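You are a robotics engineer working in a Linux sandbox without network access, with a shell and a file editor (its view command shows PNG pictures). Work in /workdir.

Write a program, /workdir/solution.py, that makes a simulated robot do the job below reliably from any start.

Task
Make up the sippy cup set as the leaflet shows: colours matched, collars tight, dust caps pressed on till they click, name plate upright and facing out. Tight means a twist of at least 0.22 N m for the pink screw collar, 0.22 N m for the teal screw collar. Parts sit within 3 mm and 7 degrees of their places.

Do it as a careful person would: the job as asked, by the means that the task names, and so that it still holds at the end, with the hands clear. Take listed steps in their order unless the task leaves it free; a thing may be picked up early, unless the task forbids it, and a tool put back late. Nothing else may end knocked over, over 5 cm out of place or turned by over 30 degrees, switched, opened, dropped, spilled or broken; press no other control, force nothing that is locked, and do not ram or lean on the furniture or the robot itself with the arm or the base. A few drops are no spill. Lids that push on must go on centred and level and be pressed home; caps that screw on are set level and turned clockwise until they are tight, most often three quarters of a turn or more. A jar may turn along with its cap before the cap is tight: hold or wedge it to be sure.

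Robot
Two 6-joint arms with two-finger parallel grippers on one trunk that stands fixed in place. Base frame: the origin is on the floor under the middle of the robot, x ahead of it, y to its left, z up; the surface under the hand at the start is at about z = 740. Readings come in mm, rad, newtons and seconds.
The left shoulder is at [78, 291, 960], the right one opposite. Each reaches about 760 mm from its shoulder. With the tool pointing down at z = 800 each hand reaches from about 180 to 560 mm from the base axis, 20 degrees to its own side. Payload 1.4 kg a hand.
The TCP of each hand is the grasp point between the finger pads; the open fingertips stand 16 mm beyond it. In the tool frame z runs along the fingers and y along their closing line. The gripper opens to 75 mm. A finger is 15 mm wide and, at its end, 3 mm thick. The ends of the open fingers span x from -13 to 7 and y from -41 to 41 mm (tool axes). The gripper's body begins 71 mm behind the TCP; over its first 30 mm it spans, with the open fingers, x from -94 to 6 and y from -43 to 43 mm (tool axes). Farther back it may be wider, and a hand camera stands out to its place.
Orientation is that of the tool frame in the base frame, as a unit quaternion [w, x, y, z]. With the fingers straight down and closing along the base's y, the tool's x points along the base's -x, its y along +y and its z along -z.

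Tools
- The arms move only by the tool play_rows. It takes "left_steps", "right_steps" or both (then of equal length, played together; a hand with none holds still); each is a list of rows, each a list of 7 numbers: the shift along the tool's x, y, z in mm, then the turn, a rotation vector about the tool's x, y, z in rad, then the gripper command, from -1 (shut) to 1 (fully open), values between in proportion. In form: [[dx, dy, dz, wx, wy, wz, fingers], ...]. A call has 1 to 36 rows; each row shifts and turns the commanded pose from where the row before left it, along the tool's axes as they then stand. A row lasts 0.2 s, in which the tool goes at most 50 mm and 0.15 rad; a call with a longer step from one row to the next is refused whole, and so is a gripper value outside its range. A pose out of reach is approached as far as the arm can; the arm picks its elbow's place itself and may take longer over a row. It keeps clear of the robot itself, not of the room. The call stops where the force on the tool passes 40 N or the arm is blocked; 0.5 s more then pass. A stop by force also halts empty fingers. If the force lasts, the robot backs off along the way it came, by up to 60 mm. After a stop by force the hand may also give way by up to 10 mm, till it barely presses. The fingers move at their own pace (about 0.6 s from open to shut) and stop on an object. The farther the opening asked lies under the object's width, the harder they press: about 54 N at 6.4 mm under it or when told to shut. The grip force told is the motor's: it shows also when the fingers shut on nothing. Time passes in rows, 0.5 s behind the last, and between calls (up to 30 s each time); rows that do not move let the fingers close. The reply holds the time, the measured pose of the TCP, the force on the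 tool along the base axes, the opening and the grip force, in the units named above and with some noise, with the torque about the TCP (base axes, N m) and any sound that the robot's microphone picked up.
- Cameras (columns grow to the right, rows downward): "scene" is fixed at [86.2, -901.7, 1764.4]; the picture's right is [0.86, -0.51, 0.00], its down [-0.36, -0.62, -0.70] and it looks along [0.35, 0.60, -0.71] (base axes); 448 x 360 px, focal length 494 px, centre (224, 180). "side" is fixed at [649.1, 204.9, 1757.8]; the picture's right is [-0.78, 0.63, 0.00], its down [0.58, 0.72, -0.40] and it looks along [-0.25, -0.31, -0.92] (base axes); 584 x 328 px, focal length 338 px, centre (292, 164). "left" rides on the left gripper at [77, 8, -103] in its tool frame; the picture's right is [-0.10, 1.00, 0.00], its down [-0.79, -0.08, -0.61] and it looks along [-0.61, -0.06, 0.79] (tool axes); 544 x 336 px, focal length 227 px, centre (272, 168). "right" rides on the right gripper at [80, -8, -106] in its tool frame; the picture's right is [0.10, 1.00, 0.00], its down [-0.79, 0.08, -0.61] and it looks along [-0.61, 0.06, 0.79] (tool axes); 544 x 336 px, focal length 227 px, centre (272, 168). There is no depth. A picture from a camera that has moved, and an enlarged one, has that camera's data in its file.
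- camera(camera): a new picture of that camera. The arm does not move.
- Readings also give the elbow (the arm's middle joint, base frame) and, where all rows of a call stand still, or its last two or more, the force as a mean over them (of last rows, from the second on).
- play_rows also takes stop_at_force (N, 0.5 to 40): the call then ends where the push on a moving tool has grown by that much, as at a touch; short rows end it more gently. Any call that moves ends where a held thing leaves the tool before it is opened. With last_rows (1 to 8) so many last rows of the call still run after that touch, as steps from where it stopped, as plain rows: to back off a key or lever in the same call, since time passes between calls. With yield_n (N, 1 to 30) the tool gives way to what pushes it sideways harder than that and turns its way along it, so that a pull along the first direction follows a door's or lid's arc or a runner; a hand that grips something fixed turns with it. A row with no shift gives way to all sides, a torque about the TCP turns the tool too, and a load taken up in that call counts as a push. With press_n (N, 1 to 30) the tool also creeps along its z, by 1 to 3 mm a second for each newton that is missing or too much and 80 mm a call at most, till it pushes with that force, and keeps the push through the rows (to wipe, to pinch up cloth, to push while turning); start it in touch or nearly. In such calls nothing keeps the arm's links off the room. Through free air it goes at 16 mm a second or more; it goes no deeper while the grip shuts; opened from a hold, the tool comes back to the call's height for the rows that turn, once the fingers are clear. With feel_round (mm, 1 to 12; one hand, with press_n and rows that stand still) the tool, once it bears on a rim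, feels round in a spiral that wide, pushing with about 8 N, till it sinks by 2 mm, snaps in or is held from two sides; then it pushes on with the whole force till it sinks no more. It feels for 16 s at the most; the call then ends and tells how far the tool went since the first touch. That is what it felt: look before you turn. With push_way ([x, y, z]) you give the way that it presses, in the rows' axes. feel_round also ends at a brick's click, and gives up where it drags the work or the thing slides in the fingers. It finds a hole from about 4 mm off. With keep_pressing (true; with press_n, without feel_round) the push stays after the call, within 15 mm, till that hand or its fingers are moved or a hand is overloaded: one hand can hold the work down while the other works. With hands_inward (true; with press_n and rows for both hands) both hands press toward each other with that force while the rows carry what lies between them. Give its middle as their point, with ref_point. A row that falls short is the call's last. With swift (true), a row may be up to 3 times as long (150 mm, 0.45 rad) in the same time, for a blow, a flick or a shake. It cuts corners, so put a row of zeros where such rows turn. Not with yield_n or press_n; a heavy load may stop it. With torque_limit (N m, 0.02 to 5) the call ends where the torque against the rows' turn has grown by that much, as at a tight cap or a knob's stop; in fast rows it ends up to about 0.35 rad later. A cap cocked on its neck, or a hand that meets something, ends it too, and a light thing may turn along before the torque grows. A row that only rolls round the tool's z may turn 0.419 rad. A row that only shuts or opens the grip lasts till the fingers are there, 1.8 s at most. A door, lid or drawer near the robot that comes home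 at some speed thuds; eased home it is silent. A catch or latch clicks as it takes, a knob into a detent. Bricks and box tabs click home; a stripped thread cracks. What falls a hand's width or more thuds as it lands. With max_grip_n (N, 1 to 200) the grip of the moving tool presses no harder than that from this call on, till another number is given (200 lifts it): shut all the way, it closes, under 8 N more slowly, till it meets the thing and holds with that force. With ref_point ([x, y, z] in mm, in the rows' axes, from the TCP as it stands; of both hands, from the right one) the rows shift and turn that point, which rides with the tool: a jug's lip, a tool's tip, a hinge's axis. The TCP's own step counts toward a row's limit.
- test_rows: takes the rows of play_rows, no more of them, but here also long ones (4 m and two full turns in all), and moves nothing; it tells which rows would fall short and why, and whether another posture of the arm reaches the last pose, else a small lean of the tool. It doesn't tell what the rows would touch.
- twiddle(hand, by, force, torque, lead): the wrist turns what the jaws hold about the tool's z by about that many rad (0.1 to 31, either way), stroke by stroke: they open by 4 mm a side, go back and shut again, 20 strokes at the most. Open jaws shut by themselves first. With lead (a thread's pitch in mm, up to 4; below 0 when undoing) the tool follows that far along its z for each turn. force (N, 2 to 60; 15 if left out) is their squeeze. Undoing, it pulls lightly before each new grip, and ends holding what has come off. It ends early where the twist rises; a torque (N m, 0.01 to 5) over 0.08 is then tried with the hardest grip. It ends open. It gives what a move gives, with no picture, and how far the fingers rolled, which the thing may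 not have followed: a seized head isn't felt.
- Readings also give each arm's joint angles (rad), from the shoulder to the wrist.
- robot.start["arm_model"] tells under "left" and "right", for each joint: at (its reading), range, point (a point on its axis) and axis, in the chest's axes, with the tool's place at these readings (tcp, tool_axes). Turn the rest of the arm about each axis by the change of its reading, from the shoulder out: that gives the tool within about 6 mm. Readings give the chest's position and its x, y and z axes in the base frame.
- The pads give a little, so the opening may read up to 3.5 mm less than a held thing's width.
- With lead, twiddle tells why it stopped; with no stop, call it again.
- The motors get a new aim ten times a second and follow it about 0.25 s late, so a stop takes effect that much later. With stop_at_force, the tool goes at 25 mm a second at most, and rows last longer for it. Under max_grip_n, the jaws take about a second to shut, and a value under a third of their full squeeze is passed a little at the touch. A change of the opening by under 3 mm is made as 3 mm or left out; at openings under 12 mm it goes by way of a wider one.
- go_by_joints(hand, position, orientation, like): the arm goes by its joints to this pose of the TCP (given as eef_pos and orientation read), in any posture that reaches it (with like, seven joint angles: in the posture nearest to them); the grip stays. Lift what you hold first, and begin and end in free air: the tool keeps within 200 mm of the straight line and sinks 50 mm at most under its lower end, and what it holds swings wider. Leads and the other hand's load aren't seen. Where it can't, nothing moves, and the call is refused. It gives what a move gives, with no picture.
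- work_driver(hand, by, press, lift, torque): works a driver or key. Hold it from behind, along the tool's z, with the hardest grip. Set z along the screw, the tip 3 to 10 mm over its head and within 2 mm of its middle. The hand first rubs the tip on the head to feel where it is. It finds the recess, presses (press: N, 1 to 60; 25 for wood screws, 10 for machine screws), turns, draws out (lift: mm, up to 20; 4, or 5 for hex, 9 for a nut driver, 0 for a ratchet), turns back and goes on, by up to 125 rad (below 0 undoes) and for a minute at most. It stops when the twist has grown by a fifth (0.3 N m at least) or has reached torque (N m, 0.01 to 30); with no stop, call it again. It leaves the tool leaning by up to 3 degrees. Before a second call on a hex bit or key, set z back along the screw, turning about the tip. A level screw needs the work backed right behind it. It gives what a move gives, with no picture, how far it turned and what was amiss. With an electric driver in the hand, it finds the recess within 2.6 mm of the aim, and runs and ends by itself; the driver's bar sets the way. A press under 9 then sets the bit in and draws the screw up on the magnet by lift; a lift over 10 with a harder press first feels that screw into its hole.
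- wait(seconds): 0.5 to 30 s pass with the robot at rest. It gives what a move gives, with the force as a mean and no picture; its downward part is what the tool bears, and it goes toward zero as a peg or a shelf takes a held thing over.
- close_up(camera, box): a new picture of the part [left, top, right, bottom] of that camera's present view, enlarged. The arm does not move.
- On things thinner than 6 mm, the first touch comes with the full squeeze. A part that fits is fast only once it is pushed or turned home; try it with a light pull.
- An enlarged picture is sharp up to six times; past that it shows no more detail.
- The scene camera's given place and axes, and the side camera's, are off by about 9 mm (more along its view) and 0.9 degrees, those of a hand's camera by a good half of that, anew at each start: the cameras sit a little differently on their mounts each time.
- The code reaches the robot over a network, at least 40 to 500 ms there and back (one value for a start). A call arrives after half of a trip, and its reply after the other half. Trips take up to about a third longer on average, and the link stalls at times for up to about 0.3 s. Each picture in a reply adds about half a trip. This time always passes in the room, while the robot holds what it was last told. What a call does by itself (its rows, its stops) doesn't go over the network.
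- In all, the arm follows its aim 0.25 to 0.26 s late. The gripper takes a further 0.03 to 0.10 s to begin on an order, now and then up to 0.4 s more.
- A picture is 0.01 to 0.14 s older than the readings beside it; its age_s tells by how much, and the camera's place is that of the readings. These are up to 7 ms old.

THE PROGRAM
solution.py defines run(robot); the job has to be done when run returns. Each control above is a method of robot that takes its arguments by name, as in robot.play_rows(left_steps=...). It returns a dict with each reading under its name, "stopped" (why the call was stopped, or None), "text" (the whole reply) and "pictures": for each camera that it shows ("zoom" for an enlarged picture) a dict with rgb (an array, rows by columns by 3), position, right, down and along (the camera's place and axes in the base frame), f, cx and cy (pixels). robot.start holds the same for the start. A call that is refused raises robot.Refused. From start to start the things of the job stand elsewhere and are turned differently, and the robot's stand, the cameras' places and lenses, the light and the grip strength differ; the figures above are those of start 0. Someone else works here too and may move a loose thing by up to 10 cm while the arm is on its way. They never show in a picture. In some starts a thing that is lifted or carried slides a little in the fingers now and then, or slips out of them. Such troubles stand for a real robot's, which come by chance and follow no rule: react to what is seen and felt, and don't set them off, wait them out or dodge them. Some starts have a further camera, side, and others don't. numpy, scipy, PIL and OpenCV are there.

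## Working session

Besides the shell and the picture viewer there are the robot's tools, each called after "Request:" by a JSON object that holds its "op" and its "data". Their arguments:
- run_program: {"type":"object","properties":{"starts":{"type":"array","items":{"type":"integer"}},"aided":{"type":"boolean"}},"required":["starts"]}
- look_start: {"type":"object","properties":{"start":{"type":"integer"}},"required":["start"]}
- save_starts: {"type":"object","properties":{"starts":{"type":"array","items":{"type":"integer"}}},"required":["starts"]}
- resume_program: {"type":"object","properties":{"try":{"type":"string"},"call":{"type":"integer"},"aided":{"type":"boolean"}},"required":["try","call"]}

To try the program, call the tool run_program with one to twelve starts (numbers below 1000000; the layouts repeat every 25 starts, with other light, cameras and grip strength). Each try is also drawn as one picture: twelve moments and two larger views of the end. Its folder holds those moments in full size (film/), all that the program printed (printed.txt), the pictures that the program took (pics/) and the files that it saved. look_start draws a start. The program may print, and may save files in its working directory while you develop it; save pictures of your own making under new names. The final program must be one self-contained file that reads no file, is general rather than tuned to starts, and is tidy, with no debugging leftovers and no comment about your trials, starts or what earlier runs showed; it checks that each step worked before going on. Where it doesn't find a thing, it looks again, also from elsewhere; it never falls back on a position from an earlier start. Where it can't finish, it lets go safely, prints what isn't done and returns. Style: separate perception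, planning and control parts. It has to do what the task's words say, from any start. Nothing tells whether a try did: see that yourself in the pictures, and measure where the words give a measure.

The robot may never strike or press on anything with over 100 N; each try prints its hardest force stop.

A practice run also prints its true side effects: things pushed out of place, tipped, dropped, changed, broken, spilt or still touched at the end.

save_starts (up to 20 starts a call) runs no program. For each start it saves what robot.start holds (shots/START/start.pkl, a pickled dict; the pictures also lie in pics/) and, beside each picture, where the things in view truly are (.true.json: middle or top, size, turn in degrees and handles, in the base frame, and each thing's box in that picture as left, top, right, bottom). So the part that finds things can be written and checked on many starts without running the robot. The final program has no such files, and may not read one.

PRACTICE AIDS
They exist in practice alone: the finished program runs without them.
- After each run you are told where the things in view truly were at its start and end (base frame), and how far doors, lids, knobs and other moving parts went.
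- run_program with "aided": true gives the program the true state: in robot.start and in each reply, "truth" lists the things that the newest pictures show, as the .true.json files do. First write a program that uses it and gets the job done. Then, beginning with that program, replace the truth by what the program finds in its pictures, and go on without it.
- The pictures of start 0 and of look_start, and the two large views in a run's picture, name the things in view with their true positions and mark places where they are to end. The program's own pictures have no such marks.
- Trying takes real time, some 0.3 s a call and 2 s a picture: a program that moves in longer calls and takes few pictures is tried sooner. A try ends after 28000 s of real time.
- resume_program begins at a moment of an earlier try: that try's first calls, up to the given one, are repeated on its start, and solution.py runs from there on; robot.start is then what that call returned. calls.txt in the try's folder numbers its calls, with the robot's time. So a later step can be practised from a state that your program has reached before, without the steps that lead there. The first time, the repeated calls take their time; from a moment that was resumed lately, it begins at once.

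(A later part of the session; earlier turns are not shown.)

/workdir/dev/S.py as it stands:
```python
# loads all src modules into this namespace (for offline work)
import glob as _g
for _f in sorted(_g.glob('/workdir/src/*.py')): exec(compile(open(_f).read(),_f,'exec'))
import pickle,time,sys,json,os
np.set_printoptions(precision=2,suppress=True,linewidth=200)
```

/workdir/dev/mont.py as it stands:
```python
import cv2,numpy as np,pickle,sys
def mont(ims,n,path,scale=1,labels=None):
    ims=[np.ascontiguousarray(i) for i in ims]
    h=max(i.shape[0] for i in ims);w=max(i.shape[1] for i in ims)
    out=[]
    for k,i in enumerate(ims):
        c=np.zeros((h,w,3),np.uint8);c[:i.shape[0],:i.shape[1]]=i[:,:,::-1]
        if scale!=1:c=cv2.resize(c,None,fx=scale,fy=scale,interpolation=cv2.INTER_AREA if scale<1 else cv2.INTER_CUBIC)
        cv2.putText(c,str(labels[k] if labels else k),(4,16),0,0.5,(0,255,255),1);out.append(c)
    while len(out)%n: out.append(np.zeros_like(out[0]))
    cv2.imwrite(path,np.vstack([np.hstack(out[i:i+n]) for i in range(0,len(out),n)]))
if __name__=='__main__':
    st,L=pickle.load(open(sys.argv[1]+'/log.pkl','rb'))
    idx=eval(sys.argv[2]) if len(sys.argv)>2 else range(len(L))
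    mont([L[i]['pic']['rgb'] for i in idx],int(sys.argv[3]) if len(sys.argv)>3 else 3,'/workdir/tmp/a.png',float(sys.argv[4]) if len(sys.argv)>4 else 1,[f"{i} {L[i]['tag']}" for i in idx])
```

```bash
cd /workdir && cat dev/cal1.py dev/cal4.py dev/exp_q.py && python3 -c "
import pickle
for r in ['008_start0','010_start20','006_start0']:
    st,L=pickle.load(open('runs/%s/log.pkl'%r,'rb'))
    print(r,[(i,l['tag'],l['side']) for i,l in enumerate(L)])
print(st.keys()); print(st['arm_model']['right']); print(st['text'][:3000])
"; cat shots/0/pics/*side.true.json | head -c 5000
```

```text
exec(open('/workdir/dev/S.py').read())
def draw(view,P,col=(255,0,0),scale=2,im=None):
    if im is None: im=cv2.resize(np.clip(view.rgb,0,255).astype('u1'),None,fx=scale,fy=scale,interpolation=cv2.INTER_CUBIC)
    for u in (view.project(P)[0]+.5)*scale-.5:
        if abs(u).max()<5000: cv2.circle(im,(int(u[0]*16),int(u[1]*16)),12,col,-1,cv2.LINE_AA,4)
    return im
GP,GT=grid_marks()
def points(view,board,stand):
    out=[]
    for sh,T,sp in ((BOARD,board,12),(STAND,stand,5)):
        P,Tn=sh.edges(apply(inv(T),view.eye),sp); P=apply(T,P);Tn=Tn@T[:3,:3].T
        if sh is BOARD:
            k=~STAND.hides(apply(inv(stand),P),apply(inv(stand),view.eye)); P,Tn=P[k],Tn[k]
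        out.append((P,Tn))
    return joined(out)
def solve(view,sets,tol,its=6,prior=None):
    for it in range(its):
        A=np.diag([1e-3]*3+[10]*3)*1.;b=np.zeros(6);sc=[]
        for s,P,T in sets:
            m,w,g=s.match(P,T,tol); J=-np.c_[g,np.cross(P-view.eye,g)]
            A+=J.T@(J*w[:,None]);b+=J.T@(w*m);sc.append(w.sum())
        view.pose=nudged(view.pose,np.linalg.solve(A,b))
    return sc,A
def sight(view,P,T,reach,lines=False):
    s=Sighting(view,P,T,reach,lines); return s,P[s.seen],T[s.seen]
def track(view,board,stand,start_reach=20):
    for reach,tol in ((20,8),(12,4),(6,2)):
        if reach>start_reach: continue
        sc,A=solve(view,[sight(view,*points(view,board,stand),reach)],tol)
    for reach,tol in ((4,1.2),(3,.7)):
        sets=[sight(view,*points(view,board,stand),reach),sight(view,apply(board,GP),GT@board[:3,:3].T,reach,True)]
        sc,A=solve(view,sets,tol)
    return sc,[s[0].count for s in sets],A
def fingermask():
    m=np.zeros((336,544),'u1')
    for poly in ([(65,295),(100,250),(150,215),(195,170),(210,132),(228,132),(222,200),(212,275),(295,275),(295,312),(335,312),(335,200),(336,145),(358,143),(385,190),(430,225),(490,280),(430,336),(90,336)],):
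        cv2.fillPoly(m,[np.array(poly)],1)
    return m>0
if __name__=='__main__':
  from mont import mont
  res={}
  for run in sys.argv[1:]:
    st,L=pickle.load(open(run+'/log.pkl','rb'))
    board=level_frame(435,-115,749,-90*DEG);stand=level_frame(486,-315,749,-90*DEG)
    ims=[]
    for side in ('right','left'):
      Ls=[l for l in L if l['side']==side and l['tag']=='cal']
      dark=np.median([l['pic']['rgb'].mean(-1) for l in Ls],0)
      mx=np.percentile([l['pic']['rgb'].mean(-1) for l in Ls],85,axis=0)
      mask=ndimage.binary_opening(mx<95,iterations=2); lab,n=ndimage.label(mask); mask=np.isin(lab,np.unique(lab[-3,100:420]))&mask
      mask=ndimage.binary_dilation(mask,iterations=4)
      corr=np.eye(4);good=[]
      for rep in range(2):
       out=[]
       for i,l in enumerate(Ls):
        best=None
        v=View(l['pic']);read=v.pose.copy();v.blocked=mask
        for d in ([(0,0)]+[(a,b) for a in(-3,3) for b in (-3,3)] if rep==0 and i<8 else [(0,0)]):
            v.pose=read@corr@frame(R=rot([d[0]*DEG,d[1]*DEG,0]))
            sc,n,A=track(v,board,stand)
            if best is None or sum(sc)>sum(best[0]): best=(sc,n,A,v.pose.copy())
        sc,n,A,v.pose=best
        out.append(dict(read=read,true=v.pose,sc=sc,n=n,A=A,state=l['state'],side=side))
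        if rep==0 and i==7:
            e=np.median([difference(inv(o['read'])@o['true'],np.eye(4)) for o in out],0); corr=nudged(np.eye(4),e)
        if rep==1:
            if i<6: im=draw(v,points(v,board,stand)[0],scale=1);ims.append(draw(v,apply(board,GP),(0,255,0),1,im))
       e=np.median([difference(inv(o['read'])@o['true'],np.eye(4)) for o in out],0); corr=nudged(np.eye(4),e)
      res[run,side]=(st,out)
      E=np.array([difference(inv(o['read'])@o['true'],np.eye(4))*[1,1,1,57.3,57.3,57.3] for o in out])
      print(run,side,'cam-frame err med',np.median(E,0),'mad',1.5*np.median(abs(E-np.median(E,0)),0),'edge frac',np.median([o['sc'][0]/o['n'][0] for o in out]),'grid',np.median([o['sc'][1]/o['n'][1] for o in out]))
    mont(ims,3,'/workdir/tmp/a.png')
  pickle.dump(res,open('/workdir/tmp/cal.pkl','wb'))
exec(open('/workdir/dev/S.py').read())
from kin0 import Arm,J,rotv
res=pickle.load(open('/workdir/tmp/cal.pkl','rb'))
def quat(q): return Rotation.from_quat([q[1],q[2],q[3],q[0]]).as_matrix()
def links(A,q):
    R=np.eye(3);t=np.zeros(3);out=[]
    for i in range(6):
        a,p=R@A.a[i],R@A.p[i]+t
        Ri=rotv(A.a[i]*(q[i]-A.q0[i])); t=t+R@(A.p[i]-Ri@A.p[i]); R=R@Ri
        out.append((a,p,R))
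    return out
def feats(A,d,use):
    c=d['read'][:3,3];Lk=links(A,d['q']);F={}
    tw=lambda a,p:np.r_[np.cross(a,c-p),a]*DEG
    Jc=[tw(a,p) for a,p,R in Lk];Rc=d['read'][:3,:3]
    F['off']=([j for j in Jc],2)
    F['mount_t']=([np.r_[Rc[:,k],0,0,0] for k in range(3)],6)
    F['mount_r']=([tw(Rc[:,k],c) for k in range(3)],.6)
    F['gain']=([j*(q-m) for j,q,m in zip(Jc,d['q'],[.3,.4,1.5,1.1,1.57,0])],1)
    F['h2']=([j*f(2*q) for j,q in zip(Jc,d['q']) for f in (np.sin,np.cos)],.3)
    F['len']=([np.r_[R[:,k],0,0,0] for a,p,R in Lk[:5] for k in range(3)],2)
    F['tilt']=([tw(R[:,k],p) for a,p,R in Lk[:5] for k in range(3)],.4)
    F['base']=([np.r_[np.eye(3)[k],0,0,0] for k in range(3)]+[tw(np.eye(3)[k],Lk[0][1]) for k in range(2)],1.5)
    F['tau']=([j*(t-m) for j,t,m in zip(Jc,d['tau'],[0,3.5,2.7,0,0,0])],1)
    F['sg']=([j*np.tanh(t*10) for j,t in zip(Jc[3:],d['tau'][3:])],.3)
    F['dir']=([j*np.tanh(t*20) for j,t in zip(Jc,d['dq'])],.2)
    return np.array([f*F[k][1] for k in use for f in F[k][0]]).T,[(k,F[k][1]) for k in use for f in F[k][0]]
DS={}
for (run,side),(st,out) in res.items():
    A=Arm(st['arm_model'][side]);D=[];prev=None
    for o in out:
        s=o['state'];q=np.array(s[side+'_joint angles'])[J];T=frame(s[side+'_eef_pos'],quat(s[side+'_orientation']))
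        p,R,Jm=A.fk(q,True)
        com=p+R@[-44,0,-130]
        Jc=Jm[:3]+np.cross(Jm[3:].T,com-p).T
        D.append(dict(q=q,T=T,tau=-Jc[2]/100,Jm=Jm,dq=q-prev if prev is not None else q*0,**o));prev=q
    DS[run[-2:],side]=(A,[d for d in D if d['sc'][1]/d['n'][1]>0.07])
b=['off','mount_t','mount_r']
def fit(A,D,use):
    F=[feats(A,d,use)[0] for d in D];e=[difference(d['true'],d['read']) for d in D]
    W=[np.linalg.inv(np.linalg.inv(d['A'])*.3+np.diag([.3]*3+[1e-6]*3)) for d in D]
    w=np.ones(len(D))
    for it in range(8):
        Hs=[wi*f.T@Wi@f for f,Wi,wi in zip(F,W,w)];gs=[wi*f.T@Wi@ei for f,Wi,ei,wi in zip(F,W,e,w)]
        H=np.eye(F[0].shape[1])+sum(Hs);x=np.linalg.solve(H,sum(gs))
        r=np.array([ei-f@x for f,ei in zip(F,e)]);w=np.array([1/(1+ri@Wi@ri/30) for ri,Wi in zip(r,W)])
    loo=np.array([ei-f@np.linalg.solve(H-Hi,sum(gs)-gi) for f,ei,Hi,gi in zip(F,e,Hs,gs)])
    return x,loo
if __name__=='__main__':
  for use in (b,b+['gain'],b+['len'],b+['tilt'],b+['base'],b+['tau'],b+['sg'],b+['dir'],b+['len','base'],b+['len','base','tilt'],b+['len','base','tilt','gain'],b+['len','base','tilt','tau','sg'],b+['len','base','tilt','gain','h2','tau','sg','dir']):
    o=[]
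    for k,(A,D) in DS.items():
        x,loo=fit(A,D,use); o.append([np.median(np.linalg.norm(loo[:,:3],axis=1)),np.median(np.linalg.norm(loo[:,3:],axis=1))/DEG])
    o=np.array(o);print(use[3:],o[:,0],o[:,1])
import numpy as np, pickle, cv2
from scipy.spatial.transform import Rotation as Rot
np.set_printoptions(precision=2,suppress=True,linewidth=200)
def rotv(v): return Rot.from_rotvec(v).as_matrix()
def logR(R): return Rot.from_matrix(R).as_rotvec()
def quat(q): return Rot.from_quat([q[1],q[2],q[3],q[0]]).as_matrix()
def pose(yaw,tilt,roll=0): return rotv([0,0,np.radians(yaw)])@rotv([0,-np.radians(tilt),0])@rotv([np.radians(roll),0,0])@np.diag([-1.,1,-1])
LOG=[]
class H:
    def __init__(s,robot,side):
        s.r=robot;s.s=side;s.last=robot.start;s.g=1;s.p,s.R=s.meas()
    def meas(s): return np.array(s.last[s.s+'_eef_pos']),quat(s.last[s.s+'_orientation'])
    def go(s,p,R,g=None,step=30,hold=1,frm='cmd',**k):
        if g is not None: s.g=g
        p0,R0=(s.p,s.R) if frm=='cmd' else s.meas()
        p=np.array(p,float);w=logR(R0.T@R)
        n=int(max(1,np.ceil(np.linalg.norm(p-p0)/step),np.ceil(np.linalg.norm(w)/0.13)))
        rows=[list((R0@rotv(w*i/n)).T@(p-p0)/n)+list(w/n)+[s.g] for i in range(n)]+[[0]*6+[s.g]]*hold
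        rows=[[float(x) for x in r] for r in rows]
        s.last=s.r.play_rows(**{s.s+'_steps':rows},**k); s.p,s.R=p,R
        m,Rm=s.meas()
        0 and print(s.s,'t',s.last['clock'],'go',p,'err',m-p,np.degrees(logR(Rm@R.T)),'F',s.last[s.s+'_contact_force'],s.last[s.s+'_moment'],s.last['stopped'])
        return s.last
    def snap(s,tag='',box=None):
        r=s.r.camera(camera=s.s) if box is None else s.r.close_up(camera=s.s,box=[int(b) for b in box])
        pic=list(r['pictures'].values())[0]
        LOG.append(dict(tag=tag,side=s.s,pic=pic,box=box,state={k:v for k,v in s.last.items() if k not in('text','pictures')},truth=r.get('truth'),cmd=(s.p,s.R)))
        return pic
def dump(robot): pickle.dump((robot.start,LOG),open('log.pkl','wb'))
008_start0 [(0, 'full', 'right'), (1, 'pink sippy cup', 'right'), (2, 'teal sippy cup', 'right'), (3, 'teal handle ring', 'right'), (4, 'pink screw collar', 'right'), (5, 'teal screw collar', 'right'), (6, 'full', 'right'), (7, 'pink sippy cup', 'right'), (8, 'teal sippy cup', 'right'), (9, 'teal handle ring', 'right'), (10, 'pink screw collar', 'right'), (11, 'teal screw collar', 'right'), (12, 'full', 'right'), (13, 'bamboo gift stand', 'right'), (14, 'name plate', 'right'), (15, 'teal dust cap', 'right'), (16, 'full', 'right'), (17, 'name plate', 'right'), (18, 'teal dust cap', 'right'), (19, 'full', 'right'), (20, 'name plate', 'right'), (21, 'full', 'left'), (22, 'pink handle ring', 'left'), (23, 'drinking spout', 'left'), (24, 'drinking spout', 'left'), (25, 'wooden block', 'left'), (26, 'wooden block', 'left'), (27, 'full', 'left'), (28, 'pink handle ring', 'left'), (29, 'drinking spout', 'left'), (30, 'drinking spout', 'left'), (31, 'wooden block', 'left'), (32, 'wooden block', 'left'), (33, 'full', 'left'), (34, 'drinking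 spout', 'left'), (35, 'pink dust cap', 'left'), (36, 'full', 'left'), (37, 'pink dust cap', 'left')]
{"time_s": 0.0, "things": [{"name": "bamboo gift stand", "centre": [486.0, -315.0, 762.0], "size": [250.0, 105.0, 26.0], "yaw": -90.0, "tilt": 0, "foot_top_z": [749.0, 775.0], "box": [195, 108, 266, 182]}, {"name": "pink sippy cup", "centre": [460.0, -123.0, 804.0], "size": [58.0, 58.0, 110.0], "yaw": -122.0, "tilt": 0, "foot_top_z": [749.0, 859.0], "box": [260, 163, 281, 192]}, {"name": "pink handle ring", "centre": [311.0, 226.0, 770.0], "size": [114.0, 58.0, 54.0], "yaw": 11.0, "tilt": 6, "foot_top_z": [738.0, 803.0], "box": [373, 225, 398, 255]}, {"name": "drinking spout", "centre": [428.0, 285.0, 758.0], "size": [44.0, 44.0, 36.0], "yaw": 126.0, "tilt": 0, "foot_top_z": [740.0, 776.0], "box": [360, 276, 376, 292]}, {"name": "teal sippy cup", "centre": [493.0, -25.0, 804.0], "size": [58.0, 58.0, 110.0], "yaw": -90.0, "tilt": 0, "foot_top_z": [749.0, 859.0], "box": [271, 195, 292, 223]}, {"name": "teal handle ring", "centre": [373.0, 39.0, 779.0], "size": [114.0, 58.0, 54.0], "yaw": -90.0, "tilt": 0, "foot_top_z": [752.0, 806.0], "box": [314, 188, 340, 218]}, {"name": "drinking spout", "centre": [562.0, 231.0, 762.0], "size": [44.0, 44.0, 36.0], "yaw": -21.0, "tilt": 18, "foot_top_z": [736.0, 788.0], "box": [312, 290, 328, 307]}, {"name": "name plate", "centre": [365.0, -385.0, 772.0], "size": [90.0, 3.0, 46.0], "yaw": -90.0, "tilt": 0, "foot_top_z": [749.0, 795.0], "box": [238, 96, 255, 119]}, {"name": "pink screw collar", "centre": [373.0, -80.0, 759.0], "size": [56.0, 56.0, 21.0], "yaw": 90.0, "tilt": 0, "foot_top_z": [749.0, 770.0], "box": [293, 168, 311, 186]}, {"name": "pink dust cap", "centre": [558.0, 89.0, 763.0], "size": [48.0, 48.0, 34.0], "yaw": 143.0, "tilt":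 16, "foot_top_z": [737.0, 789.0], "box": [280, 248, 298, 265]}, {"name": "teal screw collar", "centre": [351.0, -151.0, 759.0], "size": [56.0, 56.0, 21.0], "yaw": 4.0, "tilt": 0, "foot_top_z": [749.0, 770.0], "box": [284, 148, 302, 166]}, {"name": "teal dust cap", "centre": [377.0, -276.0, 766.0], "size": [48.0, 48.0, 34.0], "yaw": 78.0, "tilt": 0, "foot_top_z": [749.0, 783.0], "box": [256, 126, 271, 142]}, {"name": "wooden block", "centre": [373.0, 187.0, 776.0], "size": [54.0, 54.0, 54.0], "yaw": -90.0, "tilt": 0, "foot_top_z": [749.0, 803.0], "box": [349, 231, 371, 253]}, {"name": "wooden block", "centre": [373.0, 39.0, 776.0], "size": [54.0, 54.0, 54.0], "yaw": -90.0, "tilt": 0, "foot_top_z": [749.0, 803.0], "box": [317, 194, 335, 215]}, {"name": "black kit board", "centre": [435.0, -115.0, 751.0], "size": [740.0, 220.0, 23.0], "yaw": -90.0, "tilt": 0, "foot_top_z": [740.0, 763.0], "box": [189, 88, 386, 302]}]}Traceback (most recent call last):
  File "<string>", line 5, in <module>
    print(r,[(i,l['tag'],l['side']) for i,l in enumerate(L)])
                         ~^^^^^^^^
KeyError: 'side'
```

View /workdir/start0/pics/000_side.png

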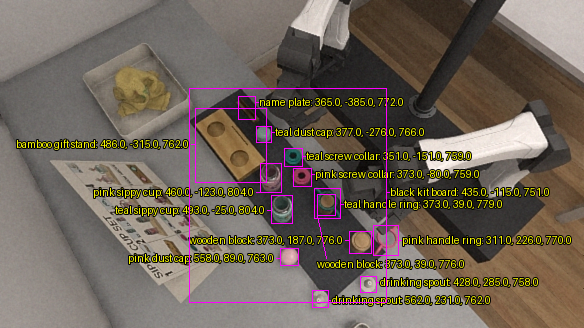

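```bash
cd /workdir && python3 dev/mont.py runs/008_start0 "[1,2,3,4,5,7,8,9,10,14,15,17]" 3 1 && cp tmp/a.png tmp/b.png && python3 dev/mont.py runs/008_start0 "[22,23,24,25,28,29,30,31,34,35,37,20]" 3 1; python3 -c "
import pickle
for r in ['010_start20','006_start0']:
    st,L=pickle.load(open('runs/%s/log.pkl'%r,'rb'))
    print(r,[(i,l['tag']) for i,l in enumerate(L)])
print(st.keys()); print(st['arm_model']['right']); print(st['text'][:1000])
"
```

```text
010_start20 [(0, 'a'), (1, 'z'), (2, 'zz'), (3, 'scene'), (4, 'a'), (5, 'z'), (6, 'zz'), (7, 'scene'), (8, 'a'), (9, 'z'), (10, 'zz'), (11, 'scene'), (12, 'a'), (13, 'z'), (14, 'zz'), (15, 'scene'), (16, 'a'), (17, 'z'), (18, 'zz'), (19, 'scene'), (20, 'a'), (21, 'z'), (22, 'zz'), (23, 'scene')]
006_start0 [(0, ''), (1, ''), (2, ''), (3, ''), (4, ''), (5, ''), (6, ''), (7, ''), (8, ''), (9, ''), (10, ''), (11, ''), (12, ''), (13, ''), (14, ''), (15, ''), (16, ''), (17, '')]
dict_keys(['stopped', 'text', 'clock', 'left_eef_pos', 'left_orientation', 'left_contact_force', 'left_moment', 'left_finger_gap', 'left_grip_force', 'left_joint angles', 'left_elbow', 'right_eef_pos', 'right_orientation', 'right_contact_force', 'right_moment', 'right_finger_gap', 'right_grip_force', 'right_joint angles', 'right_elbow', 'chest position', 'chest axes', 'truth', 'pictures', 'arm_model'])
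{'at': [0.48538, 0.17733, 0.0, 1.58057, 1.38073, 1.56521, 0.48206], 'range': [[-2.58309, 3.01942], [-1.53589, 2.05949], [0.0, 0.0], [0.03491, 3.05433], [-1.53589, 1.53589], [0.03491, 3.10669], [-2.05949, 2.05949]], 'point': [[60.0, -300.0, -40.9], [77.7, -290.6, 0.0], [77.7, -290.6, 0.0], [118.9, -268.9, 259.9], [341.7, -151.4, 273.2], [376.8, -132.9, 199.4], [341.9, -151.1, 163.9]], 'axis': [[0.0, 0.0, 1.0], [-0.4665, 0.8845, 0.0], [0.0, 0.0, 0.0], [-0.4665, 0.8845, 0.0], [-0.4665, 0.8845, 0.0], [-0.8845, -0.4665, -0.003], [0.0, 0.0064, -1.0]], 'slides': [False, False, False, False, False, False, False], 'tcp': [297.9, -150.4, 32.9], 'tool_axes': [[-1.0, -0.0032, 0.0], [-0.0032, 1.0, 0.0064], [0.0, 0.0064, -1.0]]}
clock: 0.0
left_eef_pos: [299.1, 148.2, 972.6]
left_orientation: [0.0, 0.002, 1.0, -0.003]
left_contact_force: [-1.4, -0.4, -0.5]
left_moment: [0.01, 0.01, -0.01]
left_finger_gap: 75.0
left_grip_force: 0.1
left_joint angles: [0.489, 0.183, 0.0, 1.653, 1.3, 1.566, 0.485]
left_elbow: [120.1, 268.1, 1220.0]
right_eef_pos: [297.9, -150.5, 992.9]
right_orientation: [0.0, -0.002, 1.0, 0.004]
right_contact_force: [-1.1, 0.4, -0.2]
right_moment: [0.03, 0.0, -0.01]
right_finger_gap: 75.0
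right_grip_force: 0.0
right_joint angles: [0.485, 0.178, 0.0, 1.581, 1.381, 1.566, 0.482]
right_elbow: [119.2, -269.0, 1219.9]
chest position: [-0.2, 0.0, 960.0]
chest axes: [[1.0, 0.0, 0.0], [0.0, 1.0, 0.0], [0.0, 0.0, 1.0]]
```

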